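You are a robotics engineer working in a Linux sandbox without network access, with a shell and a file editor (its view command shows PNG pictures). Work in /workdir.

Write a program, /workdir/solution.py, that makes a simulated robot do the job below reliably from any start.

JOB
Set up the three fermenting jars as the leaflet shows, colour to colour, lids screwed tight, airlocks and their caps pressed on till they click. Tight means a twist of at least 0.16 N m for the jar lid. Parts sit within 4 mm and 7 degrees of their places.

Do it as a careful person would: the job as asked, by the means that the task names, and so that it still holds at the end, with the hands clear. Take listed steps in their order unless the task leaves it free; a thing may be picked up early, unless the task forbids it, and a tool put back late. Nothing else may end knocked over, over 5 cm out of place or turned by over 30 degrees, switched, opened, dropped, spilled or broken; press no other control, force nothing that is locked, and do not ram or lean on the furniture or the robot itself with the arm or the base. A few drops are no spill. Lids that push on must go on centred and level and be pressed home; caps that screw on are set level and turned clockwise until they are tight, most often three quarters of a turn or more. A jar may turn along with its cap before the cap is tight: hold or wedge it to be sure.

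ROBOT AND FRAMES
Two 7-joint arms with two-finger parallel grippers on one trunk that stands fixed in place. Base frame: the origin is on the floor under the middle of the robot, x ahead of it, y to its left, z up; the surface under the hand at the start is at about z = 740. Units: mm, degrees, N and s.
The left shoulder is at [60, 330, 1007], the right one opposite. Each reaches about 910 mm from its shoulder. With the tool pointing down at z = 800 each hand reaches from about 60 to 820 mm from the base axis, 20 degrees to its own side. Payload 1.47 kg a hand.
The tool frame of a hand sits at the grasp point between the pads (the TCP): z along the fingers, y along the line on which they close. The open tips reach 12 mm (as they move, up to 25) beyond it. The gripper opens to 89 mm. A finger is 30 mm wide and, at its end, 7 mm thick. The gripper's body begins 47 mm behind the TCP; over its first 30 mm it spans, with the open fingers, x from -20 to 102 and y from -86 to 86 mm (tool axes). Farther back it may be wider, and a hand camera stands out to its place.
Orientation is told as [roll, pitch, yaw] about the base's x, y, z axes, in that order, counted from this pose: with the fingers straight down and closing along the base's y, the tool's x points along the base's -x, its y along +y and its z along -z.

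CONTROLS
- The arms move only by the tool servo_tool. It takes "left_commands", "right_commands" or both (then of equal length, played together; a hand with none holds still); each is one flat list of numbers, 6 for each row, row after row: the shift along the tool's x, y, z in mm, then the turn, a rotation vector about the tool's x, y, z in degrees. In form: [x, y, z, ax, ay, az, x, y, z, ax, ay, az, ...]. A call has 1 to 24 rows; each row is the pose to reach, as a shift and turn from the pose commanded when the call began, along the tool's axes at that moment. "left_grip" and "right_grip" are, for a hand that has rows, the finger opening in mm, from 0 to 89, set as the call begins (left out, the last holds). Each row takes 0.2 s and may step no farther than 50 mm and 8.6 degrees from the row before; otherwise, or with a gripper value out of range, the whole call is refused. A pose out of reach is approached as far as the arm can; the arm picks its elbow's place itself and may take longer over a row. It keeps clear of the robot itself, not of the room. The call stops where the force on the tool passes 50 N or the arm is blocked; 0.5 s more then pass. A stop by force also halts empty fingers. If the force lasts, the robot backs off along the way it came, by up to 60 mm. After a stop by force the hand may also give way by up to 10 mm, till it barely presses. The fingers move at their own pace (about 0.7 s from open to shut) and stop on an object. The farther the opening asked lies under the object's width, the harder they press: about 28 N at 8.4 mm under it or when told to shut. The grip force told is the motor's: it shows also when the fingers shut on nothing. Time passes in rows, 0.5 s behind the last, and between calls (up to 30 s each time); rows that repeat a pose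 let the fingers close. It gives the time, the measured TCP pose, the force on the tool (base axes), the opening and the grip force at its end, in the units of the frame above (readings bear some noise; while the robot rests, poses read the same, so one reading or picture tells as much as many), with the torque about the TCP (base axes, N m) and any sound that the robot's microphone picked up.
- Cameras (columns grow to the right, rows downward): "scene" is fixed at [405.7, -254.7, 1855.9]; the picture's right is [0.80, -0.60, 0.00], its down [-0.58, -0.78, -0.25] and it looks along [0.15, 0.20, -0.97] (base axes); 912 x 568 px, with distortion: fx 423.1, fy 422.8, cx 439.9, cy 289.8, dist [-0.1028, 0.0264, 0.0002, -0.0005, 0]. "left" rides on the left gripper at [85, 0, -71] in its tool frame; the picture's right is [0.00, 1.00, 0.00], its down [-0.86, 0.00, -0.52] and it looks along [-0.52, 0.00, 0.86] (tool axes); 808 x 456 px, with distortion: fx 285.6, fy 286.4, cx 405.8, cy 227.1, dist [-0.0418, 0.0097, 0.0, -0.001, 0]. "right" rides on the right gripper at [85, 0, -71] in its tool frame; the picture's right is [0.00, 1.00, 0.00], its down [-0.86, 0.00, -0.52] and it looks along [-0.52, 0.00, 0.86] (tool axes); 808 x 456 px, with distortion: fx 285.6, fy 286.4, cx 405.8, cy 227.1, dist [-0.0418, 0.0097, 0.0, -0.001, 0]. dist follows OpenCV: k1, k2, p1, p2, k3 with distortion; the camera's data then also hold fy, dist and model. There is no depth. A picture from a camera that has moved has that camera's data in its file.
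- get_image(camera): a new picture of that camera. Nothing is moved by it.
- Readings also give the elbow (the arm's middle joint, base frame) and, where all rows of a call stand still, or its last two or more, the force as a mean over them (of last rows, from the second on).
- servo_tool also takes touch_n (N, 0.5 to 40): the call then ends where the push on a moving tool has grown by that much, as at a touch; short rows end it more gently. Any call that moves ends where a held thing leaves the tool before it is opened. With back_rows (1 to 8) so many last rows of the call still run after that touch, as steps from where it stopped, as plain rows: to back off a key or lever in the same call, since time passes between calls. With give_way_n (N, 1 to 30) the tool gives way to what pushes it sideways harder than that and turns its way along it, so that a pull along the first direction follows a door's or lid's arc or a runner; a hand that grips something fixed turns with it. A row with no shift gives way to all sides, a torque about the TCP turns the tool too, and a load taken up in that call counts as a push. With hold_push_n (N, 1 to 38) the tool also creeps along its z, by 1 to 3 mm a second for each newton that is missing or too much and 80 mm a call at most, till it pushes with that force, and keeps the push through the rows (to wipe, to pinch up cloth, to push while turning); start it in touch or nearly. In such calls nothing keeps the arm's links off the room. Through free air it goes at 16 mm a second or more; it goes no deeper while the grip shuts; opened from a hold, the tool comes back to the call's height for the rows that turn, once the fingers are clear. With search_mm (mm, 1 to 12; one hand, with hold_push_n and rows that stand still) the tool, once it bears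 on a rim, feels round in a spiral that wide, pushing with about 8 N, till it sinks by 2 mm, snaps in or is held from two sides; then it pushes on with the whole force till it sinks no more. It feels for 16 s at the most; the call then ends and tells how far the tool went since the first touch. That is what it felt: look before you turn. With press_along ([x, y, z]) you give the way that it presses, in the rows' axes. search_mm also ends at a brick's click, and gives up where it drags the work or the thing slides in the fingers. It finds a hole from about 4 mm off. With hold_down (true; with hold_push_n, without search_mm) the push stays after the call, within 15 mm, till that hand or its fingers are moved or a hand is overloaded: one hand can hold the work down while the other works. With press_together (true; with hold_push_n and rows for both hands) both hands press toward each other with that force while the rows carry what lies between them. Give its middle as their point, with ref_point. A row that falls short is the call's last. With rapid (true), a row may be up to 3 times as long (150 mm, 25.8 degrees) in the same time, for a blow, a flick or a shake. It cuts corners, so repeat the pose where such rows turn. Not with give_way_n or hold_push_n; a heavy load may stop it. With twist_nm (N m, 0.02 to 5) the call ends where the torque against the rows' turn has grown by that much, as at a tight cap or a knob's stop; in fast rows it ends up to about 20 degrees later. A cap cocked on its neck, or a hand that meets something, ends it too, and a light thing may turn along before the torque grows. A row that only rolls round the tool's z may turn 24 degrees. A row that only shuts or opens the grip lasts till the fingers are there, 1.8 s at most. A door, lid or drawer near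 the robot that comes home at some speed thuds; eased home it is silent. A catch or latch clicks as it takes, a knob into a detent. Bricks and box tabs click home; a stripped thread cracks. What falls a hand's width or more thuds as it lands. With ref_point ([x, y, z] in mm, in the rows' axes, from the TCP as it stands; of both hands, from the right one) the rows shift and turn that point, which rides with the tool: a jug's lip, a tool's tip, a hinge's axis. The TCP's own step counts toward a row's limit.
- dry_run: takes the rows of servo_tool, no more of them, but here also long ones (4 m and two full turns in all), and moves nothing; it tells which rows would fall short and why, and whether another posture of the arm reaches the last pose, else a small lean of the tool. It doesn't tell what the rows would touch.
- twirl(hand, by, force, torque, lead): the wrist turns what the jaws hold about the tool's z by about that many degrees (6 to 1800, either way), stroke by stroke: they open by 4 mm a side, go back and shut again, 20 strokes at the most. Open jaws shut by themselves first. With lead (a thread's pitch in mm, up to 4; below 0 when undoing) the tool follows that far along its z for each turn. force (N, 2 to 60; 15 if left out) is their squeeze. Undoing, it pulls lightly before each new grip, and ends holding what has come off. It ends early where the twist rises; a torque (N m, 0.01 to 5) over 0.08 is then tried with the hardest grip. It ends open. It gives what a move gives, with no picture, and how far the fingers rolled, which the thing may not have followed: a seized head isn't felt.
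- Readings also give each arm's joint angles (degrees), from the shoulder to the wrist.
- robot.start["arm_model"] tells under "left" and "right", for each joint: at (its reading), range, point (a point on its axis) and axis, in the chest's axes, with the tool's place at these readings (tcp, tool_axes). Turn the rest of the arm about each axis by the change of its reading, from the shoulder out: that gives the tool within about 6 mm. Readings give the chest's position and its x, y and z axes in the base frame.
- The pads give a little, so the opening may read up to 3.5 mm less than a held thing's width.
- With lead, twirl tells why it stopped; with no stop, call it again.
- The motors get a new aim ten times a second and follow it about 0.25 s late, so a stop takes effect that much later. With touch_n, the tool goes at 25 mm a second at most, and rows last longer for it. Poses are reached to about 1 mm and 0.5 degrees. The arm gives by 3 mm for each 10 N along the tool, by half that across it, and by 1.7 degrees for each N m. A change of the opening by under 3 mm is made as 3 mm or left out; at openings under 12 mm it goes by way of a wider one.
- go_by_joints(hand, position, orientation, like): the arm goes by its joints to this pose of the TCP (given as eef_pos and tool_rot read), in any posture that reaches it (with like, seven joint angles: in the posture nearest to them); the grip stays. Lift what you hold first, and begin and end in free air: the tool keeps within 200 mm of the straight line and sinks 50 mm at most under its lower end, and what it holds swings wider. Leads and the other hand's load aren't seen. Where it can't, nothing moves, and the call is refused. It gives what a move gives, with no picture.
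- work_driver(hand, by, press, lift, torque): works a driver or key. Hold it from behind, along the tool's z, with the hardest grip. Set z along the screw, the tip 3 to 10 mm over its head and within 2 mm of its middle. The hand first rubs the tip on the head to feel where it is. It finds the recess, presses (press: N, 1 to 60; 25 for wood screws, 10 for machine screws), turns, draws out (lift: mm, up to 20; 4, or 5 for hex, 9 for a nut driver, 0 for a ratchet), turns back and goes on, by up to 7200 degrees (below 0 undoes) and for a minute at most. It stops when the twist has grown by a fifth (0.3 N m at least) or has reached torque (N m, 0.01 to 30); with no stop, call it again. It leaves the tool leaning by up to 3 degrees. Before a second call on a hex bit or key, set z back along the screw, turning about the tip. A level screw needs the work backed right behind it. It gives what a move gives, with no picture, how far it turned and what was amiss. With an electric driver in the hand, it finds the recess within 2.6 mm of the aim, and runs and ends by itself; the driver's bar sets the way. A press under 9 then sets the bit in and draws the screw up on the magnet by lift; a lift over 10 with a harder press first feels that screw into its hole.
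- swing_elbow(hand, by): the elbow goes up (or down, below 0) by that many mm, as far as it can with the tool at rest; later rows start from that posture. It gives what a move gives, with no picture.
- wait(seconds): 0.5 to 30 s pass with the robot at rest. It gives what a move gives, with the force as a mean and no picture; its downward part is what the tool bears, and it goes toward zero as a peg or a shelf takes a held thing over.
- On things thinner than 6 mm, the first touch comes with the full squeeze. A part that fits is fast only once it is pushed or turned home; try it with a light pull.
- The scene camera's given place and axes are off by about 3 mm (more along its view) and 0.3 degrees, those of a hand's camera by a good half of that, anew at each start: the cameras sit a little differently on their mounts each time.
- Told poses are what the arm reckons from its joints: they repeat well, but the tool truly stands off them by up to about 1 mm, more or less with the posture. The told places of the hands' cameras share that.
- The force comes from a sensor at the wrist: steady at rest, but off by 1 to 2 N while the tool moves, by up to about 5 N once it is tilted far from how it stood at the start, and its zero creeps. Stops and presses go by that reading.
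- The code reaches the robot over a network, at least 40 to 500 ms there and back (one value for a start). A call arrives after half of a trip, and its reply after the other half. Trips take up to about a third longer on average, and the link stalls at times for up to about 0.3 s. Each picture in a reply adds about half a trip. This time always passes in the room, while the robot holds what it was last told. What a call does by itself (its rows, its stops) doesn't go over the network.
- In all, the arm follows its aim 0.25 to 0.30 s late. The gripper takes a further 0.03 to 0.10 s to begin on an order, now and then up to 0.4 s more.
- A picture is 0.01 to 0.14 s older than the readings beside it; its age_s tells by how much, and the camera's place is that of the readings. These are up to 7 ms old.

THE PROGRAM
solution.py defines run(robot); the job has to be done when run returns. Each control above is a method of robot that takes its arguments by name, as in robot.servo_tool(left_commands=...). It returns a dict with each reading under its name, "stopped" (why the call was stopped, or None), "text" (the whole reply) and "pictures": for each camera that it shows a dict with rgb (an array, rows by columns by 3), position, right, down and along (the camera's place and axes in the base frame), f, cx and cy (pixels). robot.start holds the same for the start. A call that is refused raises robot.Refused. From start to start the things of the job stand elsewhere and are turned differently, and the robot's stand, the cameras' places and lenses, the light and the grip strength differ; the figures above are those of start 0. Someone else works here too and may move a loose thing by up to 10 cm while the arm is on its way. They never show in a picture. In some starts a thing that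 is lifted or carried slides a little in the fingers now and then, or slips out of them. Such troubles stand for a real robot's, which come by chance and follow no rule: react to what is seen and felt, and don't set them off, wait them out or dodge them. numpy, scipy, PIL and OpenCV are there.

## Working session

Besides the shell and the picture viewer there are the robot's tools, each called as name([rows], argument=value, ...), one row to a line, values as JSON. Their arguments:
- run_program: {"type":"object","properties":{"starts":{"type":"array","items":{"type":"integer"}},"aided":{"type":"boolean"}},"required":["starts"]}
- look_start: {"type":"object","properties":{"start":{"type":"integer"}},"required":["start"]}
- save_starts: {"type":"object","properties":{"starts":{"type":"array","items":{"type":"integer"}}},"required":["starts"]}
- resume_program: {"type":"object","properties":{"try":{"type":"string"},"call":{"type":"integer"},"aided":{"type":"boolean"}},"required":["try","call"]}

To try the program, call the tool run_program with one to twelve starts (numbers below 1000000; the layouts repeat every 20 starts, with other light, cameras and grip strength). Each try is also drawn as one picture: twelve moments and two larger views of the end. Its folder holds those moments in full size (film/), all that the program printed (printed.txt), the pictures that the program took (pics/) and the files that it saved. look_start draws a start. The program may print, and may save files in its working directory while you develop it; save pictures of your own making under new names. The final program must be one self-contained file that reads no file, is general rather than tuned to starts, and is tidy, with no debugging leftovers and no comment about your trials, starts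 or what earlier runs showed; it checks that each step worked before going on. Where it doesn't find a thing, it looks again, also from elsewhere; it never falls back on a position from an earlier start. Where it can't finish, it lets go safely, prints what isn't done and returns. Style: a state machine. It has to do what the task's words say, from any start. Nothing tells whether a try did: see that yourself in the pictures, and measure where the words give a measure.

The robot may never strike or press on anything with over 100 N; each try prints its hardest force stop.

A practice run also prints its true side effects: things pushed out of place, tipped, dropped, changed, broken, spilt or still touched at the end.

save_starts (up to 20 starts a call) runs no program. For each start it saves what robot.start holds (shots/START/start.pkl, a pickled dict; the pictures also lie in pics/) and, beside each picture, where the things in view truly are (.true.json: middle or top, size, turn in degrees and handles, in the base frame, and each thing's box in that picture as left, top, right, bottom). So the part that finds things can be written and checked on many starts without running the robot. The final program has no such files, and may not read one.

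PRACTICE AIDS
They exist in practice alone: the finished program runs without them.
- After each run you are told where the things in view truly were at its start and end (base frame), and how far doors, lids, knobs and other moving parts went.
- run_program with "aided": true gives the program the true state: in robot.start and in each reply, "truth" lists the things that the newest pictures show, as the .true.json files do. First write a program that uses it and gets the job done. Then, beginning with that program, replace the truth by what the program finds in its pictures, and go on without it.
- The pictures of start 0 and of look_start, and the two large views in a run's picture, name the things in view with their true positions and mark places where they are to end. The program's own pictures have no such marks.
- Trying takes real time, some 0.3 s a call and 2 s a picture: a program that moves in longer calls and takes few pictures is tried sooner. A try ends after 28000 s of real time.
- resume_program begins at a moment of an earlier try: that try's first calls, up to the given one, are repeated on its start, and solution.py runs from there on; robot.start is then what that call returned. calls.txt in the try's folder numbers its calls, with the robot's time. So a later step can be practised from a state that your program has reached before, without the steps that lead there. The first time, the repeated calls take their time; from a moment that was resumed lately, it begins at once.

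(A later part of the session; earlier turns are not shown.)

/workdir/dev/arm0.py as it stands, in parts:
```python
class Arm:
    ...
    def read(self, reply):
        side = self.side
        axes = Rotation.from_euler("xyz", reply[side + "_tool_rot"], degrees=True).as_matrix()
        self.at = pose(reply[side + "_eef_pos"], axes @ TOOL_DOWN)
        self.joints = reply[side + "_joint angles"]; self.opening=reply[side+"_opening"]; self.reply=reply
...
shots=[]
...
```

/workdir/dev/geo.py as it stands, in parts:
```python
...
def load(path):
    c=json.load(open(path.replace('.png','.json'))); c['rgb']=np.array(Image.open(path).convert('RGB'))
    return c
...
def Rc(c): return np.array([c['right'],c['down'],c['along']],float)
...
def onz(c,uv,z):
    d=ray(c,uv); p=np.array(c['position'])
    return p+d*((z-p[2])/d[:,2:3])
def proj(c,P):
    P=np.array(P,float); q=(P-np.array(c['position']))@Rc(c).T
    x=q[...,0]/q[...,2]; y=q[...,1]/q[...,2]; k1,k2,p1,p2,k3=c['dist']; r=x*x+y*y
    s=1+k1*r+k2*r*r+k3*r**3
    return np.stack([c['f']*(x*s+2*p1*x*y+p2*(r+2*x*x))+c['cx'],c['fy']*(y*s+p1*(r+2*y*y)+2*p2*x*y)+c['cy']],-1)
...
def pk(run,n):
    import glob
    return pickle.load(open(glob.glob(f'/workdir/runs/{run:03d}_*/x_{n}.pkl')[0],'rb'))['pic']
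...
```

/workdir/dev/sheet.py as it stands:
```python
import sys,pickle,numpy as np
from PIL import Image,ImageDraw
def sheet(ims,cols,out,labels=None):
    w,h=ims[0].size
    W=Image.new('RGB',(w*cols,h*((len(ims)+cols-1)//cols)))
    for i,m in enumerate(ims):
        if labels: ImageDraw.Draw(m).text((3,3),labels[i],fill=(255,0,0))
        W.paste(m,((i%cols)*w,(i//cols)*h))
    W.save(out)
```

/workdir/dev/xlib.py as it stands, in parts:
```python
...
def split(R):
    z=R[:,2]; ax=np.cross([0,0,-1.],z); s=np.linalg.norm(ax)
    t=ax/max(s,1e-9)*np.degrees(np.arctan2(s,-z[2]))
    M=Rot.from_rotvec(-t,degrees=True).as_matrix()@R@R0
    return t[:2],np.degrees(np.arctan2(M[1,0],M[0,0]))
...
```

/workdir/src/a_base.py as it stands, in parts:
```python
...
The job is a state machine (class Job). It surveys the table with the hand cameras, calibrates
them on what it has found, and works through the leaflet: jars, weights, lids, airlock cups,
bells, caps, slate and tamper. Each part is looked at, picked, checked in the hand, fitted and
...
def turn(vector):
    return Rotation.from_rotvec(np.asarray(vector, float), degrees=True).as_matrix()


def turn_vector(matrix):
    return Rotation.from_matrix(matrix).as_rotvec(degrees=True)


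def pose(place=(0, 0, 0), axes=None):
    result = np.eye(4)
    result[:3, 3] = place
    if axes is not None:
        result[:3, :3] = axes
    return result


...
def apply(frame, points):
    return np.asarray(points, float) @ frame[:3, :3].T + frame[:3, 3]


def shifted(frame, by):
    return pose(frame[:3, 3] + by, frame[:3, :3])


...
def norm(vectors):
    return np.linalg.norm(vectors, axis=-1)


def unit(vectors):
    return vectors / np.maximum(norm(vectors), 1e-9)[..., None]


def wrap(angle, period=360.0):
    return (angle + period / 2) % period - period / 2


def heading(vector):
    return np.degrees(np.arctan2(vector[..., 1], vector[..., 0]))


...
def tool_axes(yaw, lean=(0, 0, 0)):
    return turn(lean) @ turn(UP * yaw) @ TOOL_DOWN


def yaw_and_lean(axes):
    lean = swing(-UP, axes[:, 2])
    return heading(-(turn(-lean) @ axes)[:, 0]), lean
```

View /tmp/s.png

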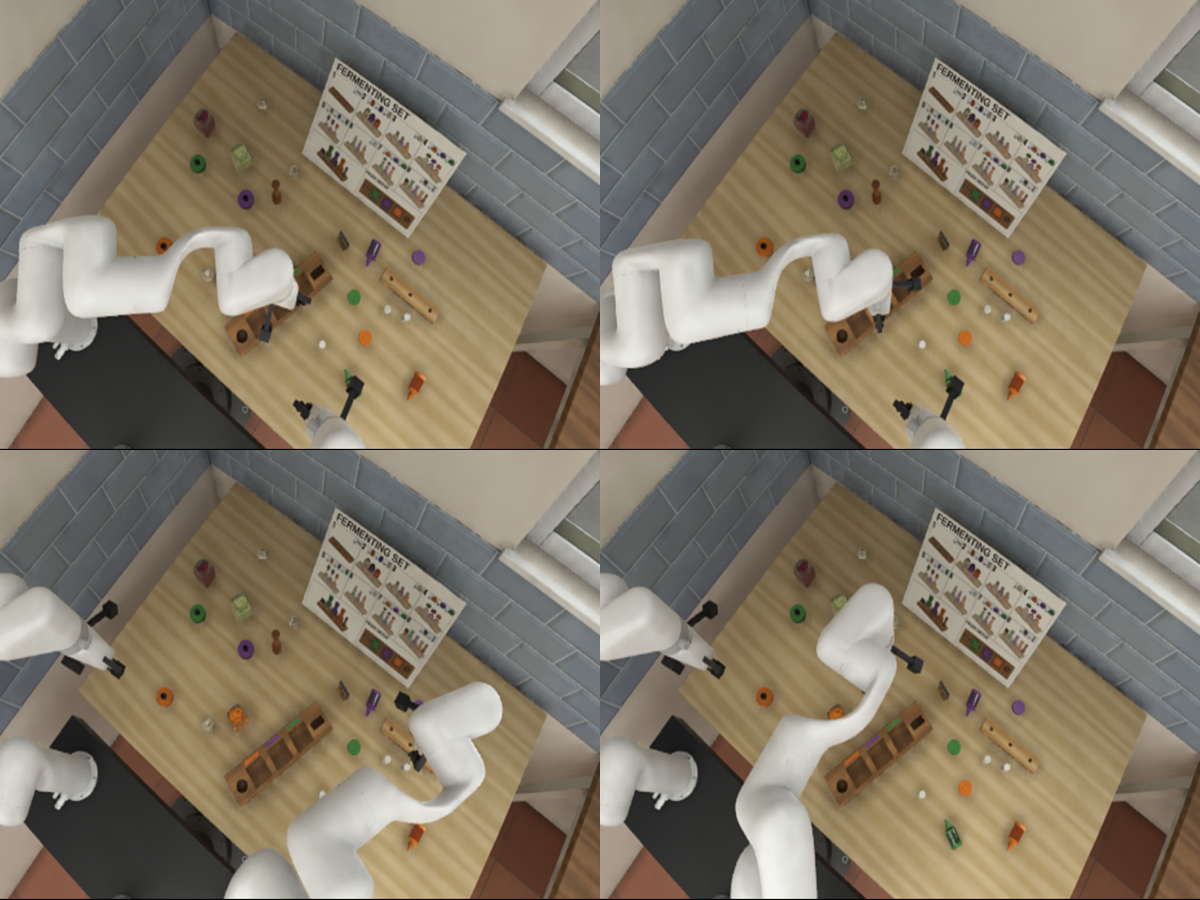

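```bash
cd /workdir; cat > /tmp/k.py <<'E'
import pickle,sys,numpy as np
exec(open('src/a_base.py').read())
np.set_printoptions(suppress=True,linewidth=150,precision=1)
def fk(m,q):
    T=np.eye(4); P=[];A=[]
    for p,a,q0,qq in zip(m['point'],m['axis'],m['at'],q):
        p=np.array(p);a=unit(np.array(a))
        P.append(apply(T,p));A.append(T[:3,:3]@a)
        R=turn(a*(qq-q0)); T=T@pose(p-R@p,R)
    u,_,vt=np.linalg.svd(np.array(m['tool_axes']).T)
    return shifted(T@pose(m['tcp'],u@vt),[0,0,1007.2]),np.array(P)+[0,0,1007.2],np.array(A)
def step(m,q,goal,W):
    for i in range(3):
        T,P,A=fk(m,q)
        J=np.r_[np.cross(A,T[:3,3]-P).T,A.T*300]
        e=np.r_[goal[:3,3]-T[:3,3],np.radians(turn_vector(goal[:3,:3]@T[:3,:3].T))*300]
        q=q+np.degrees(W*(J.T@np.linalg.solve((J*W)@J.T+np.eye(6)*10,e)))
    return q
for s in (2,6):
  st=pickle.load(open(f'shots/{s}/start.pkl','rb'))
  d=pickle.load(open(f'runs/010_start{s}/shots.pkl','rb'))
  for side in('left','right'):
    m=st['arm_model'][side]; sg=1 if side=='left' else -1; sh=np.array([60,330*sg,1007])
    S=[q for q in d['shots'] if q['side']==side and 'joints' in q]
    for a,b in zip(S,S[1:]):
        q=np.array(a['joints'],float)
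        y0,y1=yaw_and_lean(a['at'][:3,:3])[0],yaw_and_lean(b['at'][:3,:3])[0]
        b0,b1=heading(a['at'][:3,3]-sh),heading(b['at'][:3,3]-sh)
        j=sg*q[6]; dy=wrap(y1-b1-180)+b1-(j+wrap(y0-b0-180-j))-b0
        for u in np.linspace(0,1,30)[1:]:
            q=step(m,q,pose(a['at'][:3,3]*(1-u)+u*b['at'][:3,3],tool_axes(y0+dy*u)),np.ones(7))
        print(side,q,np.array(b['joints']),fk(m,q)[1][3],b['elbow'])
m=st['arm_model']['left']; print(fk(m,np.zeros(7)))
m=st['arm_model']['right']; print(fk(m,np.zeros(7)))
E
python /tmp/k.py; python - <<'E'
import json,numpy as np
for s in range(20):
    seen={}
    for c in ('scene','left','right'):
        for t in json.load(open(f'/workdir/shots/{s}/pics/000_{c}.true.json'))['things']: seen[(t['name'],tuple(t['centre']))]=t
    st=[t for t in seen.values() if t['name']=='jar stand'][0]
    a=np.radians(st['yaw']); e=np.array([np.cos(a),np.sin(a)]); n=np.array([-e[1],e[0]])
    D=lambda p:[int(np.hypot(*(np.array(p[:2])-[60,y]))) for y in (330,-330)]
    print(s,st['centre'][:2],st['yaw'],[D(st['centre'][:2]+e*x+4*n) for x in(-138,-76,0,76,136)],[(t['name'].split()[-1],min(D(t['centre']))) for t in seen.values() if min(D(t['centre']))>715])
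E
```

```text
left [ 39.1  30.  -21.6  72.8  10.8  79.2 -72. ] [ 39.1  29.7 -21.5  73.2  10.6  78.7 -71.9] [ 218.8  226.  1236.5] [218.1, 227.2, 1236.9]
left [ 60.9  36.1 -50.7  73.8  27.4  82.3 102.1] [ 61.7  36.9 -52.2  73.5  28.3  82.8 101.7] [ 192.6  175.3 1224.2] [192.0, 172.0, 1222.0]
left [ 32.2  40.1 -52.8  68.9  31.   84.9  73.8] [ 32.6  40.4 -53.6  68.8  31.4  85.1  73.6] [ 262.6  251.7 1210.7] [263.2, 249.9, 1210.2]
left [ 64.2 -22.4 -46.  126.4 -16.9  70.4  26.2] [ 63.4 -22.2 -45.2 126.5 -16.9  70.2  26.2] [  60.   416.5 1292. ] [59.0, 415.0, 1291.9]
left [  58.3   44.8  -26.4   67.2   19.2   72.1 -129.4] [  45.9   42.3   -5.8   67.5    4.    70.4 -122. ] [ 205.7  138.  1181.9] [228.1, 164.1, 1189.0]
left [ 58.4  44.8 -26.6  67.2  19.3  72.1  -9.5] [ 58.7  44.9 -27.2  67.3  19.9  72.1  -9.8] [ 205.7  138.1 1182. ] [205.0, 136.9, 1182.0]
left [ 68.9  50.7 -46.7  66.4  35.4  76.5 103.4] [ 69.3  51.2 -47.6  66.1  36.1  76.9 103.2] [ 185.4  110.8 1164.8] [184.9, 109.9, 1163.2]
right [ 44.7  31.7 -30.6  72.2  15.7  80.2 -74.5] [ 44.4  31.6 -30.2  72.2  15.7  80.2 -74.5] [ 215.5 -213.4 1232.7] [216.1, -214.1, 1232.9]
right [ 65.2  40.4 -60.2  73.   34.4  85.1  99. ] [ 65.3  40.1 -60.1  73.4  34.3  84.7  98.9] [ 189.5 -158.6 1213.3] [188.9, -158.9, 1214.2]
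right [ 20.8  45.3 -57.8  63.6  37.   88.5  61.5] [ 20.2  44.7 -56.5  63.7  36.1  88.1  61.9] [ 289.  -290.8 1193.3] [288.0, -292.9, 1195.0]
right [ 58.7 -27.6 -50.1 127.6 -21.9  72.3  19.2] [ 60.3 -28.5 -51.2 127.5 -23.   72.7  20.2] [  39.4 -441.2 1282.6] [40.9, -447.0, 1280.2]
right [ 62.2  28.2 -50.  101.9  24.4  61.4 103.8] [ 74.5  40.7 -69.4 100.4  41.   68.7  93.7] [ 174.1 -199.7 1249.3] [162.0, -144.9, 1217.0]
right [ 61.1  27.6 -48.5 102.   23.4  61.  -15.3] [ 61.4  27.8 -48.9 101.8  23.7  61.3 -15.6] [ 174.9 -203.1 1250.7] [175.1, -201.9, 1249.9]
right [  45.2   22.   -28.9  102.6   12.3   58.5 -128.1] [  44.6   21.8  -28.2  102.7   11.9   58.4 -127.9] [ 185.4 -239.9 1261.7] [185.1, -241.1, 1262.0]
left [ 39.4  30.  -22.   72.9  11.   79.1 -72.1] [ 39.5  30.1 -22.2  72.8  11.   79.2 -72.1] [ 218.4  225.4 1236.5] [218.1, 224.9, 1236.1]
left [ 61.3  36.5 -51.5  73.7  28.   82.5 102.1] [ 62.3  37.2 -53.4  73.9  29.4  82.8 101.3] [ 192.4  173.8 1223.2] [191.0, 171.1, 1222.0]
left [ 32.8  40.4 -53.9  69.1  31.7  85.1  73.6] [ 32.4  39.9 -52.8  69.2  31.   84.9  73.9] [ 262.3  250.  1210.3] [262.1, 251.9, 1211.1]
left [ 63.1 -22.1 -45.1 126.6 -16.5  70.2  25.7] [ 64.2 -22.8 -46.  126.7 -17.4  70.2  26.5] [  58.7  414.6 1292.6] [58.9, 419.0, 1291.0]
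left [  69.7   37.4  -29.5   80.4   19.    67.1 -130.9] [  51.8   34.2   -4.4   80.7    2.6   65.2 -121.6] [ 158.7  137.9 1212.1] [192.0, 169.0, 1220.0]
left [ 66.8  36.5 -25.2  80.6  16.   66.5  -9.1] [ 65.8  36.1 -23.7  80.7  15.1  66.2  -8.6] [ 164.2  143.7 1214.6] [166.1, 145.9, 1215.0]
left [ 79.2  42.3 -44.6  79.5  30.1  70.3 103.3] [ 79.2  42.6 -44.8  79.1  30.4  70.8 103.2] [ 138.5  115.9 1198.6] [139.1, 114.8, 1196.9]
right [ 52.5  34.6 -42.9  72.2  23.   81.7 -78.3] [ 54.2  35.4 -45.7  72.2  24.6  82.  -79.2] [ 208.9 -194.4 1226.5] [207.0, -190.1, 1225.1]
right [ 70.   48.8 -74.5  72.   46.5  90.8  93.3] [ 70.4  47.8 -73.5  72.7  45.   89.4  93.8] [ 186.  -131.5 1189.9] [183.9, -133.0, 1192.9]
right [ 23.7  50.  -67.7  62.4  45.2  92.3  58.4] [ 24.1  49.5 -67.4  63.1  44.7  91.6  58.3] [ 296.8 -279.1 1180.4] [294.9, -278.0, 1181.9]
right [ 115.6   31.  -126.1  127.    25.7   74.1  -22.4] [ 113.9   32.6 -125.3  127.2   27.5   74.6  -23.9] [  44.5 -199.3 1274.3] [44.9, -192.0, 1270.0]
right [103.5  56.7 -97.1 121.2  57.7  78.7  78.7] [104.1  55.7 -96.9 121.5  56.7  77.4  79.4] [  54.2  -83.3 1173.8] [52.2, -86.1, 1176.9]
right [106.5  30.1 -89.1 124.1  35.2  60.6 -26.3] [107.   30.2 -89.5 124.3  35.2  60.2 -26.2] [  68.5 -173.4 1260.3] [67.0, -173.1, 1260.1]
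right [  95.5    7.   -72.2  125.9    8.4   52.3 -126.5] [  95.2    6.2  -71.7  126.1    7.4   51.8 -125.8] [ 104.9 -274.  1296.2] [105.1, -278.0, 1297.1]
(array([[  -1. ,    0. ,   -0. ,  -41.1],
       [  -0. ,   -1. ,   -0. ,  330.1],
       [  -0. ,   -0. ,    1. , 1889.5],
       [   0. ,    0. ,    0. ,    1. ]]), array([[  60. ,  330. , 1007.2],
       [  60. ,  330. , 1007.2],
       [  60. ,  330. , 1300.2],
       [ 112.5,  330. , 1300.2],
       [  35. ,  330. , 1642.7],
       [  35. ,  330. , 1642.7],
       [ -41.1,  330. , 1739.7]]), array([[ 0.,  0., -1.],
       [-0.,  1.,  0.],
       [ 0.,  0., -1.],
       [-0.,  1.,  0.],
       [ 0.,  0., -1.],
       [-0.,  1.,  0.],
       [ 0.,  0., -1.]]))
(array([[  -1. ,    0. ,   -0. ,  -40.9],
       [  -0. ,   -1. ,   -0. , -330.2],
       [  -0. ,   -0. ,    1. , 1889.5],
       [   0. ,    0. ,    0. ,    1. ]]), array([[  60. , -330. , 1007.2],
       [  60. , -330. , 1007.2],
       [  60. , -330. , 1300.2],
       [ 112.5, -330. , 1300.3],
       [  35. , -330.1, 1642.8],
       [  35. , -330.1, 1642.8],
       [ -40.9, -330.1, 1739.7]]), array([[ 0.,  0.,  1.],
       [ 0.,  1.,  0.],
       [-0., -0.,  1.],
       [ 0.,  1., -0.],
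       [-0., -0.,  1.],
       [-0.,  1.,  0.],
       [-0., -0.,  1.]]))
0 [620.0, -50.0] -99.0 [[634, 718], [651, 676], [680, 629], [715, 588], [748, 561]] [('bell', 822), ('jar', 771), ('tamper', 731), ('slate', 738), ('lid', 765)]
1 [590.0, -100.0] -90.0 [[608, 648], [640, 615], [685, 581], [735, 555], [778, 542]] [('jar', 801), ('bell', 745), ('bell', 741), ('bell', 784)]
2 [581.0, -142.0] -91.0 [[624, 619], [658, 588], [706, 557], [758, 535], [801, 525]] [('weight', 739), ('weight', 842), ('slate', 782)]
3 [595.0, 102.0] -91.0 [[548, 786], [561, 741], [585, 690], [617, 644], [648, 612]] [('bell', 769), ('jar', 732), ('cap', 746), ('lid', 716)]
4 [521.0, 27.0] 4.0 [[446, 477], [490, 524], [549, 585], [611, 649], [662, 702]] [('weight', 749), ('bell', 763)]
5 [579.0, -193.0] -92.0 [[653, 595], [690, 567], [739, 540], [793, 523], [838, 518]] [('jar', 811), ('slate', 732), ('lid', 741)]
6 [475.0, -140.0] 161.0 [[751, 562], [695, 511], [628, 453], [564, 401], [515, 366]] [('weight', 794), ('weight', 853)]
7 [507.0, -60.0] -94.0 [[525, 614], [554, 572], [596, 525], [644, 486], [686, 461]] [('slate', 729), ('cap', 745), ('lid', 723)]
8 [533.0, -67.0] -94.0 [[551, 630], [579, 589], [620, 544], [668, 507], [708, 484]] [('jar', 734), ('bell', 717), ('cap', 793), ('lid', 818)]
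9 [468.0, -25.0] 0.0 [[442, 410], [483, 453], [538, 511], [597, 574], [647, 625]] [('weight', 736), ('jar', 838), ('tamper', 734)]
10 [598.0, 2.0] -89.0 [[572, 715], [596, 677], [633, 635], [677, 600], [715, 578]] [('jar', 777), ('lid', 749)]
11 [499.0, -185.0] 2.0 [[597, 333], [628, 391], [673, 463], [723, 536], [765, 594]] [('jar', 721), ('bell', 806), ('jar', 791), ('slate', 724)]
12 [486.0, -72.0] 6.0 [[503, 380], [536, 432], [582, 499], [635, 569], [679, 625]] [('jar', 767), ('bell', 827)]
13 [517.0, -60.0] -2.0 [[497, 423], [540, 470], [598, 532], [659, 598], [710, 651]] [('weight', 870), ('bell', 738), ('cup', 788)]
14 [590.0, 0.0] -90.0 [[567, 710], [591, 670], [627, 627], [670, 591], [708, 568]] [('jar', 777), ('jar', 723)]
15 [590.0, -88.0] -90.0 [[602, 655], [634, 621], [678, 586], [727, 559], [769, 544]] [('bell', 803), ('lid', 752)]
16 [578.0, -25.0] -92.0 [[569, 688], [594, 648], [631, 604], [674, 567], [713, 544]] [('jar', 733), ('bell', 796), ('lid', 826)]
17 [599.0, -79.0] -83.0 [[592, 654], [629, 625], [679, 598], [734, 579], [780, 571]] [('weight', 757), ('bell', 796), ('jar', 731), ('slate', 724), ('cap', 795)]
18 [569.0, 68.0] -91.0 [[530, 743], [546, 699], [576, 649], [613, 604], [647, 573]] [('jar', 756), ('weight', 856)]
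19 [645.0, 65.0] -4.0 [[513, 606], [570, 650], [640, 708], [712, 769], [770, 819]] [('jar', 731), ('bell', 747), ('lid', 858)]
```

```bash
cd /workdir; cat > /tmp/a.py <<'E'
import sys,glob
sys.path.insert(0,'dev')
from geo import *
from sheet import sheet
N=['jar_pre','jar_held','jar_over','jar_done','weight_pre','weight_over','weight_done','lid_pre','lid_over','lid_done']
ims=[Image.fromarray(pk(6,n)['rgb'][:,180:630]) for n in N]
N2=['cup_pre','cup_over']; ims+=[Image.fromarray(pk(7,n)['rgb'][:,180:630]) for n in N2]
sheet(ims,4,'/tmp/s.png',N+N2)
print([f.split('x_')[1] for f in sorted(glob.glob('runs/008*/x_*'))])
E
python /tmp/a.py
```

```text
['bell_done.pkl', 'bell_gripped.pkl', 'bell_held.pkl', 'bell_in.pkl', 'bell_over.pkl', 'bell_pre.pkl', 'bell_top.pkl', 'cap_done.pkl', 'cap_gripped.pkl', 'cap_held.pkl', 'cap_in.pkl', 'cap_over.pkl', 'cap_pre.pkl', 'cap_touch.pkl', 'cup_done.pkl', 'cup_in.pkl', 'cup_look.pkl', 'cup_top.pkl']
```

View /tmp/s.png

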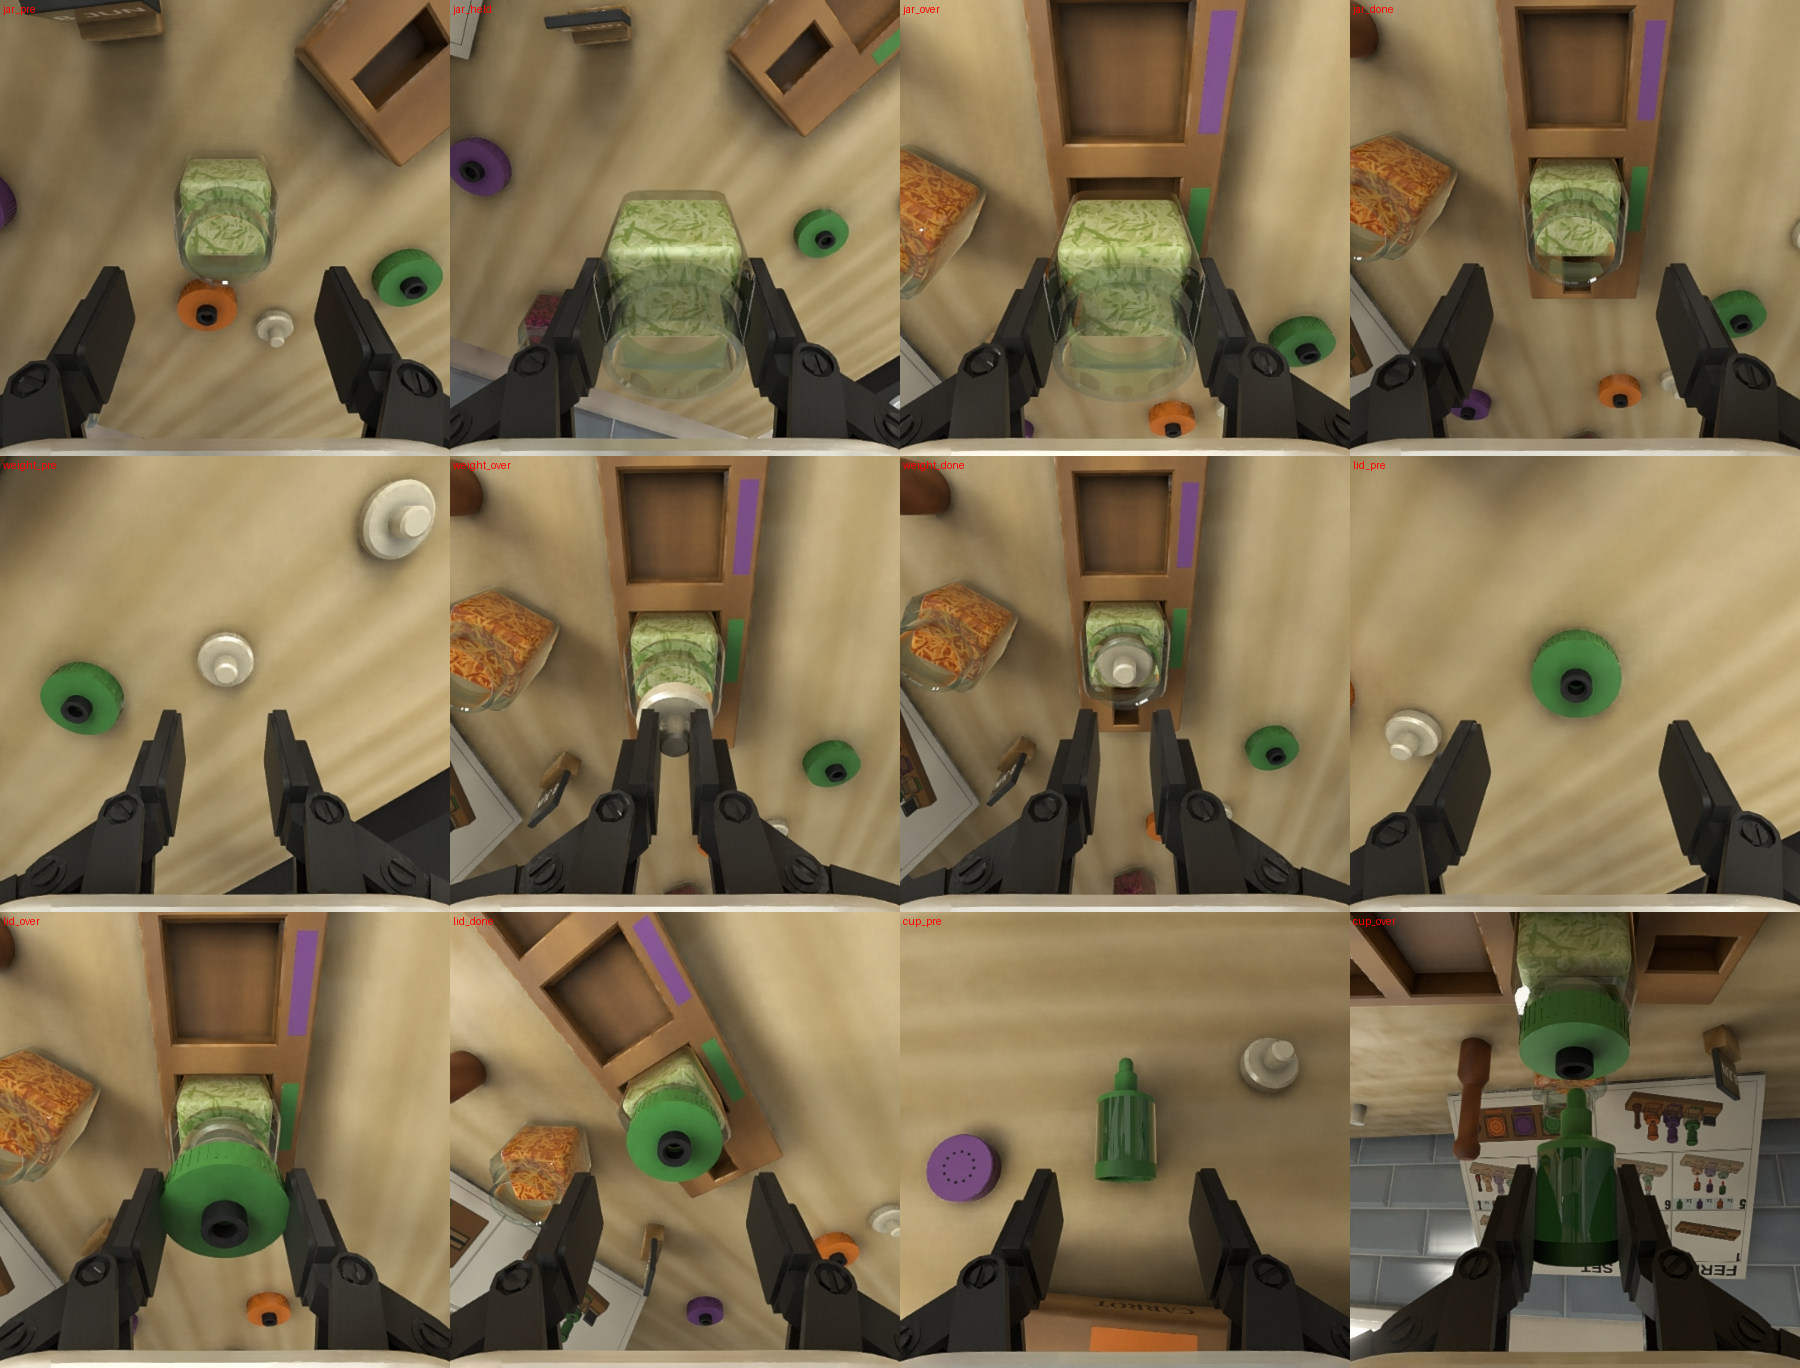

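```bash
cd /workdir; cat > /tmp/a.py <<'E'
import sys,glob
sys.path.insert(0,'dev')
from geo import *
from sheet import sheet
N=['cup_top','cup_look','bell_pre','bell_held','bell_over','bell_done','bell_top','cap_pre','cap_held','cap_over','cap_done']
ims=[Image.fromarray(pk(8,n)['rgb'][:380,220:590]) for n in N]
ims+=[Image.fromarray(pk(4,'slate0')['rgb'][:380,220:590])]
sheet(ims,4,'/tmp/s.png',N+['slate'])
E
python /tmp/a.py
```

```text
(no output)
```

View /tmp/s.png

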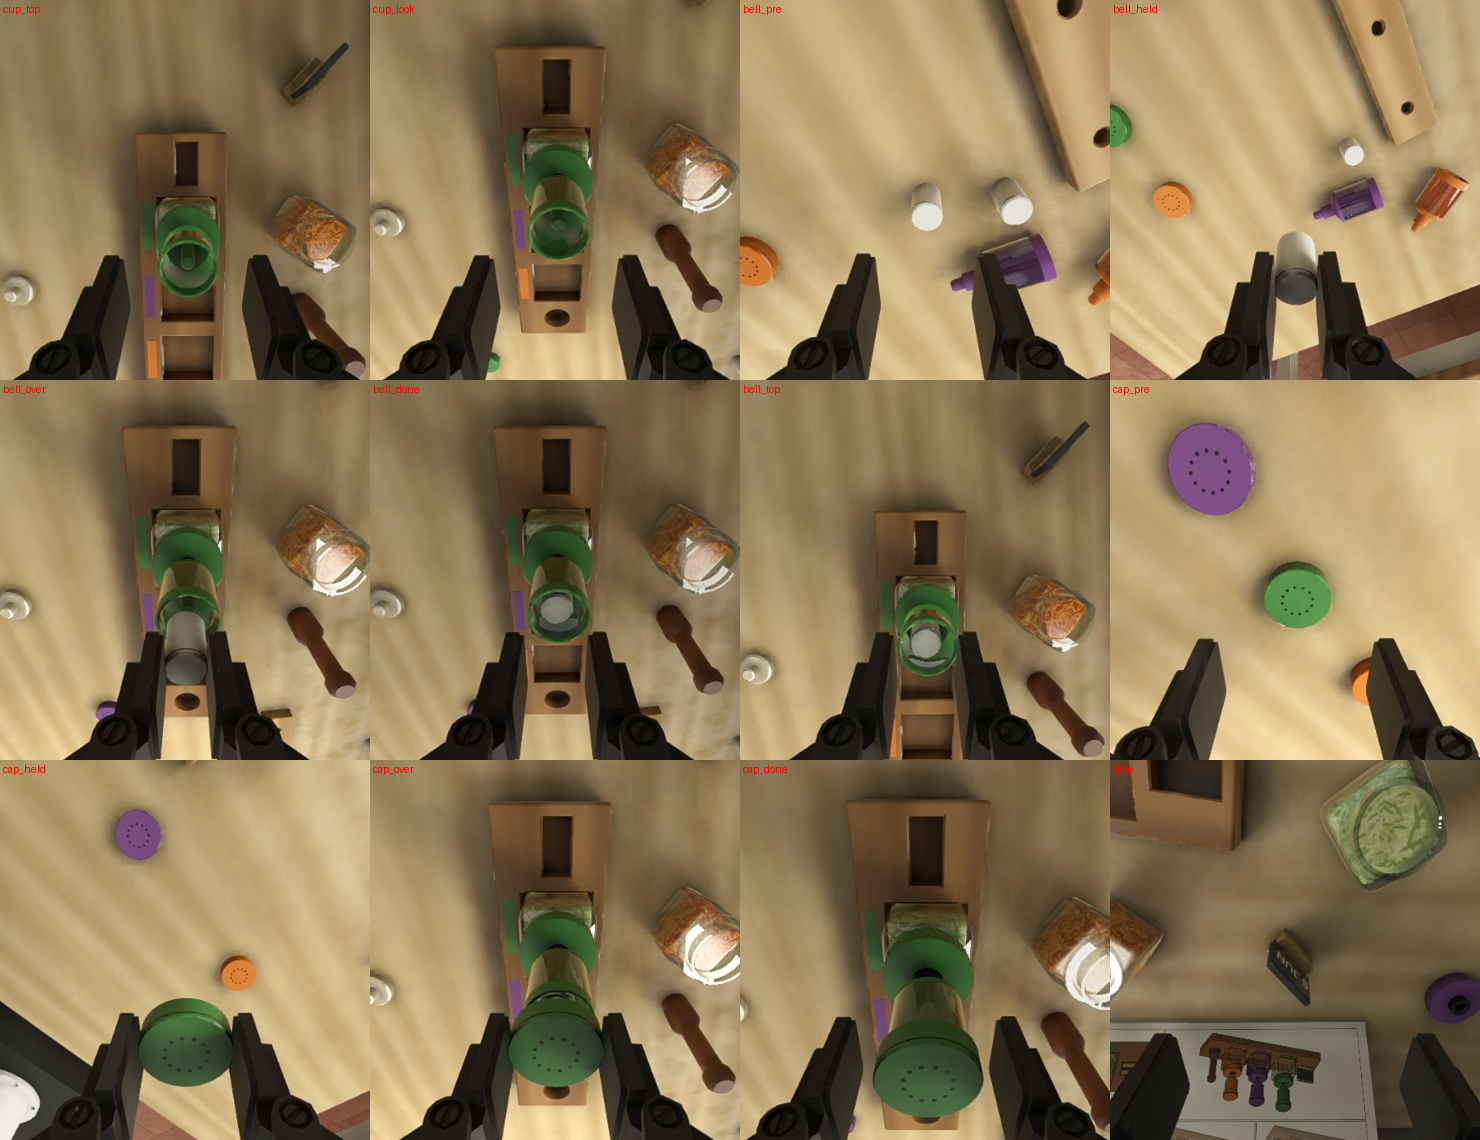

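```bash
cd /workdir; cat > /tmp/c.py <<'E'
import sys,glob
sys.path.insert(0,'dev')
from geo import *
from collections import defaultdict
np.set_printoptions(suppress=True,linewidth=150,precision=2)
D=defaultdict(list)
for s in range(10):
    d=pickle.load(open(f'runs/010_start{s}/shots.pkl','rb'))
    seen={}
    for c in ('scene','left','right'):
        for t in json.load(open(f'shots/{s}/pics/000_{c}.true.json'))['things']: seen[(t['name'],tuple(t['centre']))]=t
    W=defaultdict(list)
    for q in d['shots']:
        if q['tag']=='start': continue
        c=q['pic']; im=cv2.GaussianBlur(c['rgb'].astype(np.float32),(0,0),1)
        g=np.stack(np.meshgrid(np.arange(300,800,10),np.arange(-450,450,10),[740]),-1).reshape(-1,3)
        def samp(P):
            P=np.array(P,float).reshape(-1,3); qq=(P-c['position'])@Rc(c).T
            uv=proj(c,P); ok=(qq[:,2]>0.5*np.linalg.norm(qq,axis=1))&(uv[:,0]>2)&(uv[:,0]<805)&(uv[:,1]>2)&(uv[:,1]<270)
            uv=uv[ok].round().astype(int); return im[uv[:,1],uv[:,0]]
        T=samp(g); w=np.median(T,0); W[q['side']].append(w)
        def add(n,P):
            v=samp(P)
            if len(v): 
                L=np.log((v+6)/(w+6)); D[n]+=list(np.c_[L[:,0]-L[:,1],L[:,2]-L[:,1],L.mean(1)])
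        add('table',g[::37])
        for t in seen.values():
            n=t['name']; p=np.array(t['centre'],float); a=np.radians(t['yaw']); ex=np.array([np.cos(a),np.sin(a),0]); ey=np.array([-ex[1],ex[0],0])
            at=lambda x,y,z:np.r_[p[:2],740+z]+x*ex+y*ey
            ring=lambda r,z:[at(r*np.cos(u),r*np.sin(u),z) for u in np.arange(6)]
            if n=='jar stand':
                add('stand',[at(x,y,30) for x in(-114,-38,38,112) for y in (-20,20)])
                for k,x in(('lgreen',-76),('lpurple',0),('lorange',76)): add(k,[at(x,-36,30)])
            elif n=='jar lid': add('lid',ring(19,15)); add('grommet',[at(0,0,21)])
            elif n=='airlock cap': add('cap',ring(14,12))
            elif n=='airlock cup': add('cup',[at(x,0,17) for x in(-30,-10,0,10,20)])
            elif n=='airlock bell': add('belltop',ring(4,31)); add('bellside',[at(0,0,10)])
            elif n=='pickling weight': add('weight',ring(12,10))
            elif n.endswith(' jar'): add(n,ring(12,30))
            elif n=='wooden tamper': add('tamper',[at(0,0,z) for z in(15,30,70,105)])
            elif n=='date slate': add('slate',[at(x,0,45) for x in(-15,0,15)])
    print(s,{k:(np.median(v,0),np.std(np.log(np.array(v)[:,[0,2]]/np.array(v)[:,1:2]),0)) for k,v in W.items()})
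im=np.full((900,1300,3),255,np.uint8); rng=np.random.default_rng(1)
for k,v in D.items():
    v=np.array(v); print(k,len(v),np.percentile(v,[10,50,90],axis=0).T.tolist().__repr__()[:0],*np.percentile(v,[10,50,90],axis=0).T)
    col=tuple(int(x) for x in rng.integers(0,220,3))
    for a,b,l in v[:600]: cv2.circle(im,(int(500+a*600),int(650-b*500)),1,col,-1)
    m=np.median(v,0); cv2.putText(im,k,(int(500+m[0]*600),int(650-m[1]*500)),0,0.5,(0,0,0),1)
for k in('lid','cap','cup'):
    v=np.array(D[k])
    for nm,sel in(('g',v[:,0]<-0.25),('p',(v[:,0]>-0.1)&(v[:,1]>0.55)),('o',(v[:,0]>0.15)&(v[:,1]<0.3))): print(k,nm,sel.mean().round(2),*np.percentile(v[sel],[10,50,90],axis=0).T)
Image.fromarray(im).save('/tmp/s.png')
E
python /tmp/c.py
```

```text
0 {'left': (array([157.86, 139.14,  97.73], dtype=float32), array([0.02, 0.02], dtype=float32)), 'right': (array([132.95, 113.04,  77.3 ], dtype=float32), array([0.02, 0.02], dtype=float32))}
1 {'left': (array([151.89, 135.71, 101.68], dtype=float32), array([0.01, 0.02], dtype=float32)), 'right': (array([151.26, 135.31, 101.03], dtype=float32), array([0.01, 0.01], dtype=float32))}
2 {'left': (array([171.97, 144.45, 107.14], dtype=float32), array([0.02, 0.02], dtype=float32)), 'right': (array([176.6 , 144.79, 103.6 ], dtype=float32), array([0.02, 0.01], dtype=float32))}
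3 {'left': (array([191.56, 168.15, 125.  ], dtype=float32), array([0.02, 0.02], dtype=float32)), 'right': (array([167.21, 150.52, 112.99], dtype=float32), array([0.02, 0.02], dtype=float32))}
4 {'left': (array([186.15, 166.43, 126.39], dtype=float32), array([0.02, 0.02], dtype=float32)), 'right': (array([164.02, 150.25, 113.27], dtype=float32), array([0.02, 0.02], dtype=float32))}
5 {'left': (array([138.03, 114.31,  82.48], dtype=float32), array([0.01, 0.02], dtype=float32)), 'right': (array([155.62, 139.62, 104.27], dtype=float32), array([0.01, 0.02], dtype=float32))}
6 {'left': (array([146.68, 128.66,  91.71], dtype=float32), array([0.03, 0.01], dtype=float32)), 'right': (array([147.6 , 124.48,  87.16], dtype=float32), array([0.02, 0.01], dtype=float32))}
7 {'left': (array([170.36, 142.76, 101.77], dtype=float32), array([0.02, 0.01], dtype=float32)), 'right': (array([143.97, 121.78,  83.66], dtype=float32), array([0.02, 0.01], dtype=float32))}
8 {'left': (array([165.56, 148.21, 116.57], dtype=float32), array([0.02, 0.02], dtype=float32)), 'right': (array([154.26, 131.92,  97.76], dtype=float32), array([0.02, 0.02], dtype=float32))}
9 {'left': (array([184.97, 161.28, 118.98], dtype=float32), array([0.01, 0.01], dtype=float32)), 'right': (array([173.16, 149.3 , 106.83], dtype=float32), array([0.02, 0.01], dtype=float32))}
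table 6167  [-0.04 -0.    0.17] [-0.12  0.    0.06] [-0.51  0.    0.18]
cabbage jar 194  [-0.21 -0.17 -0.14] [-0.15 -0.08  0.01] [-0.21 -0.03  0.18]
beetroot jar 147  [0.1  0.35 0.81] [0.17 0.34 0.63] [-1.   -0.68 -0.41]
weight 885  [-0.1  -0.07 -0.06] [0.1  0.14 0.17] [-0.09  0.1   0.28]
lid 479  [-0.63  0.22  0.32] [-0.3   0.72  0.84] [-0.69 -0.46 -0.27]
grommet 77  [-0.32 -0.07  0.17] [-0.    0.33  0.57] [-2.5  -2.1  -1.68]
stand 716  [0.1  0.15 0.19] [-0.18 -0.11 -0.02] [-0.42 -0.24 -0.08]
lgreen 104  [-0.69 -0.61 -0.49] [-0.32 -0.27 -0.19] [-0.51 -0.39 -0.25]
lpurple 104  [0.2  0.25 0.3 ] [0.66 0.79 0.85] [-0.34 -0.23 -0.13]
carrot jar 234  [0.1  0.24 0.39] [-0.55 -0.25  0.03] [-0.56 -0.38  0.05]
slate 90  [-0.11 -0.05  0.02] [0.02 0.14 0.23] [-1.07 -0.8  -0.53]
tamper 150  [0.25 0.31 0.37] [-0.23 -0.13  0.01] [-1.1  -0.82 -0.55]
cup 230  [-0.66 -0.52 -0.35] [-0.38 -0.19  0.05] [-0.96 -0.67 -0.25]
lorange 91  [0.31 0.38 0.42] [-0.54 -0.43 -0.27] [-0.31 -0.16 -0.01]
cap 148  [-0.67 -0.56 -0.41] [-0.33 -0.23 -0.06] [-0.54 -0.35 -0.15]
belltop 547  [-0.15 -0.12 -0.11] [0.23 0.26 0.28] [0.33 0.42 0.53]
bellside 99  [-0.13 -0.09 -0.04] [0.1  0.2  0.27] [-0.21  0.09  0.45]
lid g 0.39 [-0.66 -0.6  -0.48] [-0.33 -0.27 -0.12] [-0.73 -0.56 -0.35]
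lid p 0.59 [0.21 0.29 0.32] [0.69 0.81 0.85] [-0.58 -0.4  -0.25]Traceback (most recent call last):
  File "/tmp/c.py", line 51, in <module>
    for nm,sel in(('g',v[:,0]<-0.25),('p',(v[:,0]>-0.1)&(v[:,1]>0.55)),('o',(v[:,0]>0.15)&(v[:,1]<0.3))): print(k,nm,sel.mean().round(2),*np.percentile(v[sel],[10,50,90],axis=0).T)
                                                                                                                                          ~~~~~~~~~~~~~^^^^^^^^^^^^^^^^^^^^^^^^^^
    return _quantile_unchecked(
        a, q, axis, out, overwrite_input, method, keepdims, weights)
    return _ureduce(a,
                    func=_quantile_ureduce_func,
    ...<5 lines>...
                    overwrite_input=overwrite_input,
                    method=method)
    r = func(a, **kwargs)
    result = _quantile(arr,
                       quantiles=q,
    ...<2 lines>...
                       out=out,
                       weights=wgt)
    slices_having_nans = np.isnan(arr[-1, ...])
                                  ~~~^^^^^^^^^
IndexError: index -1 is out of bounds for axis 0 with size 0
```

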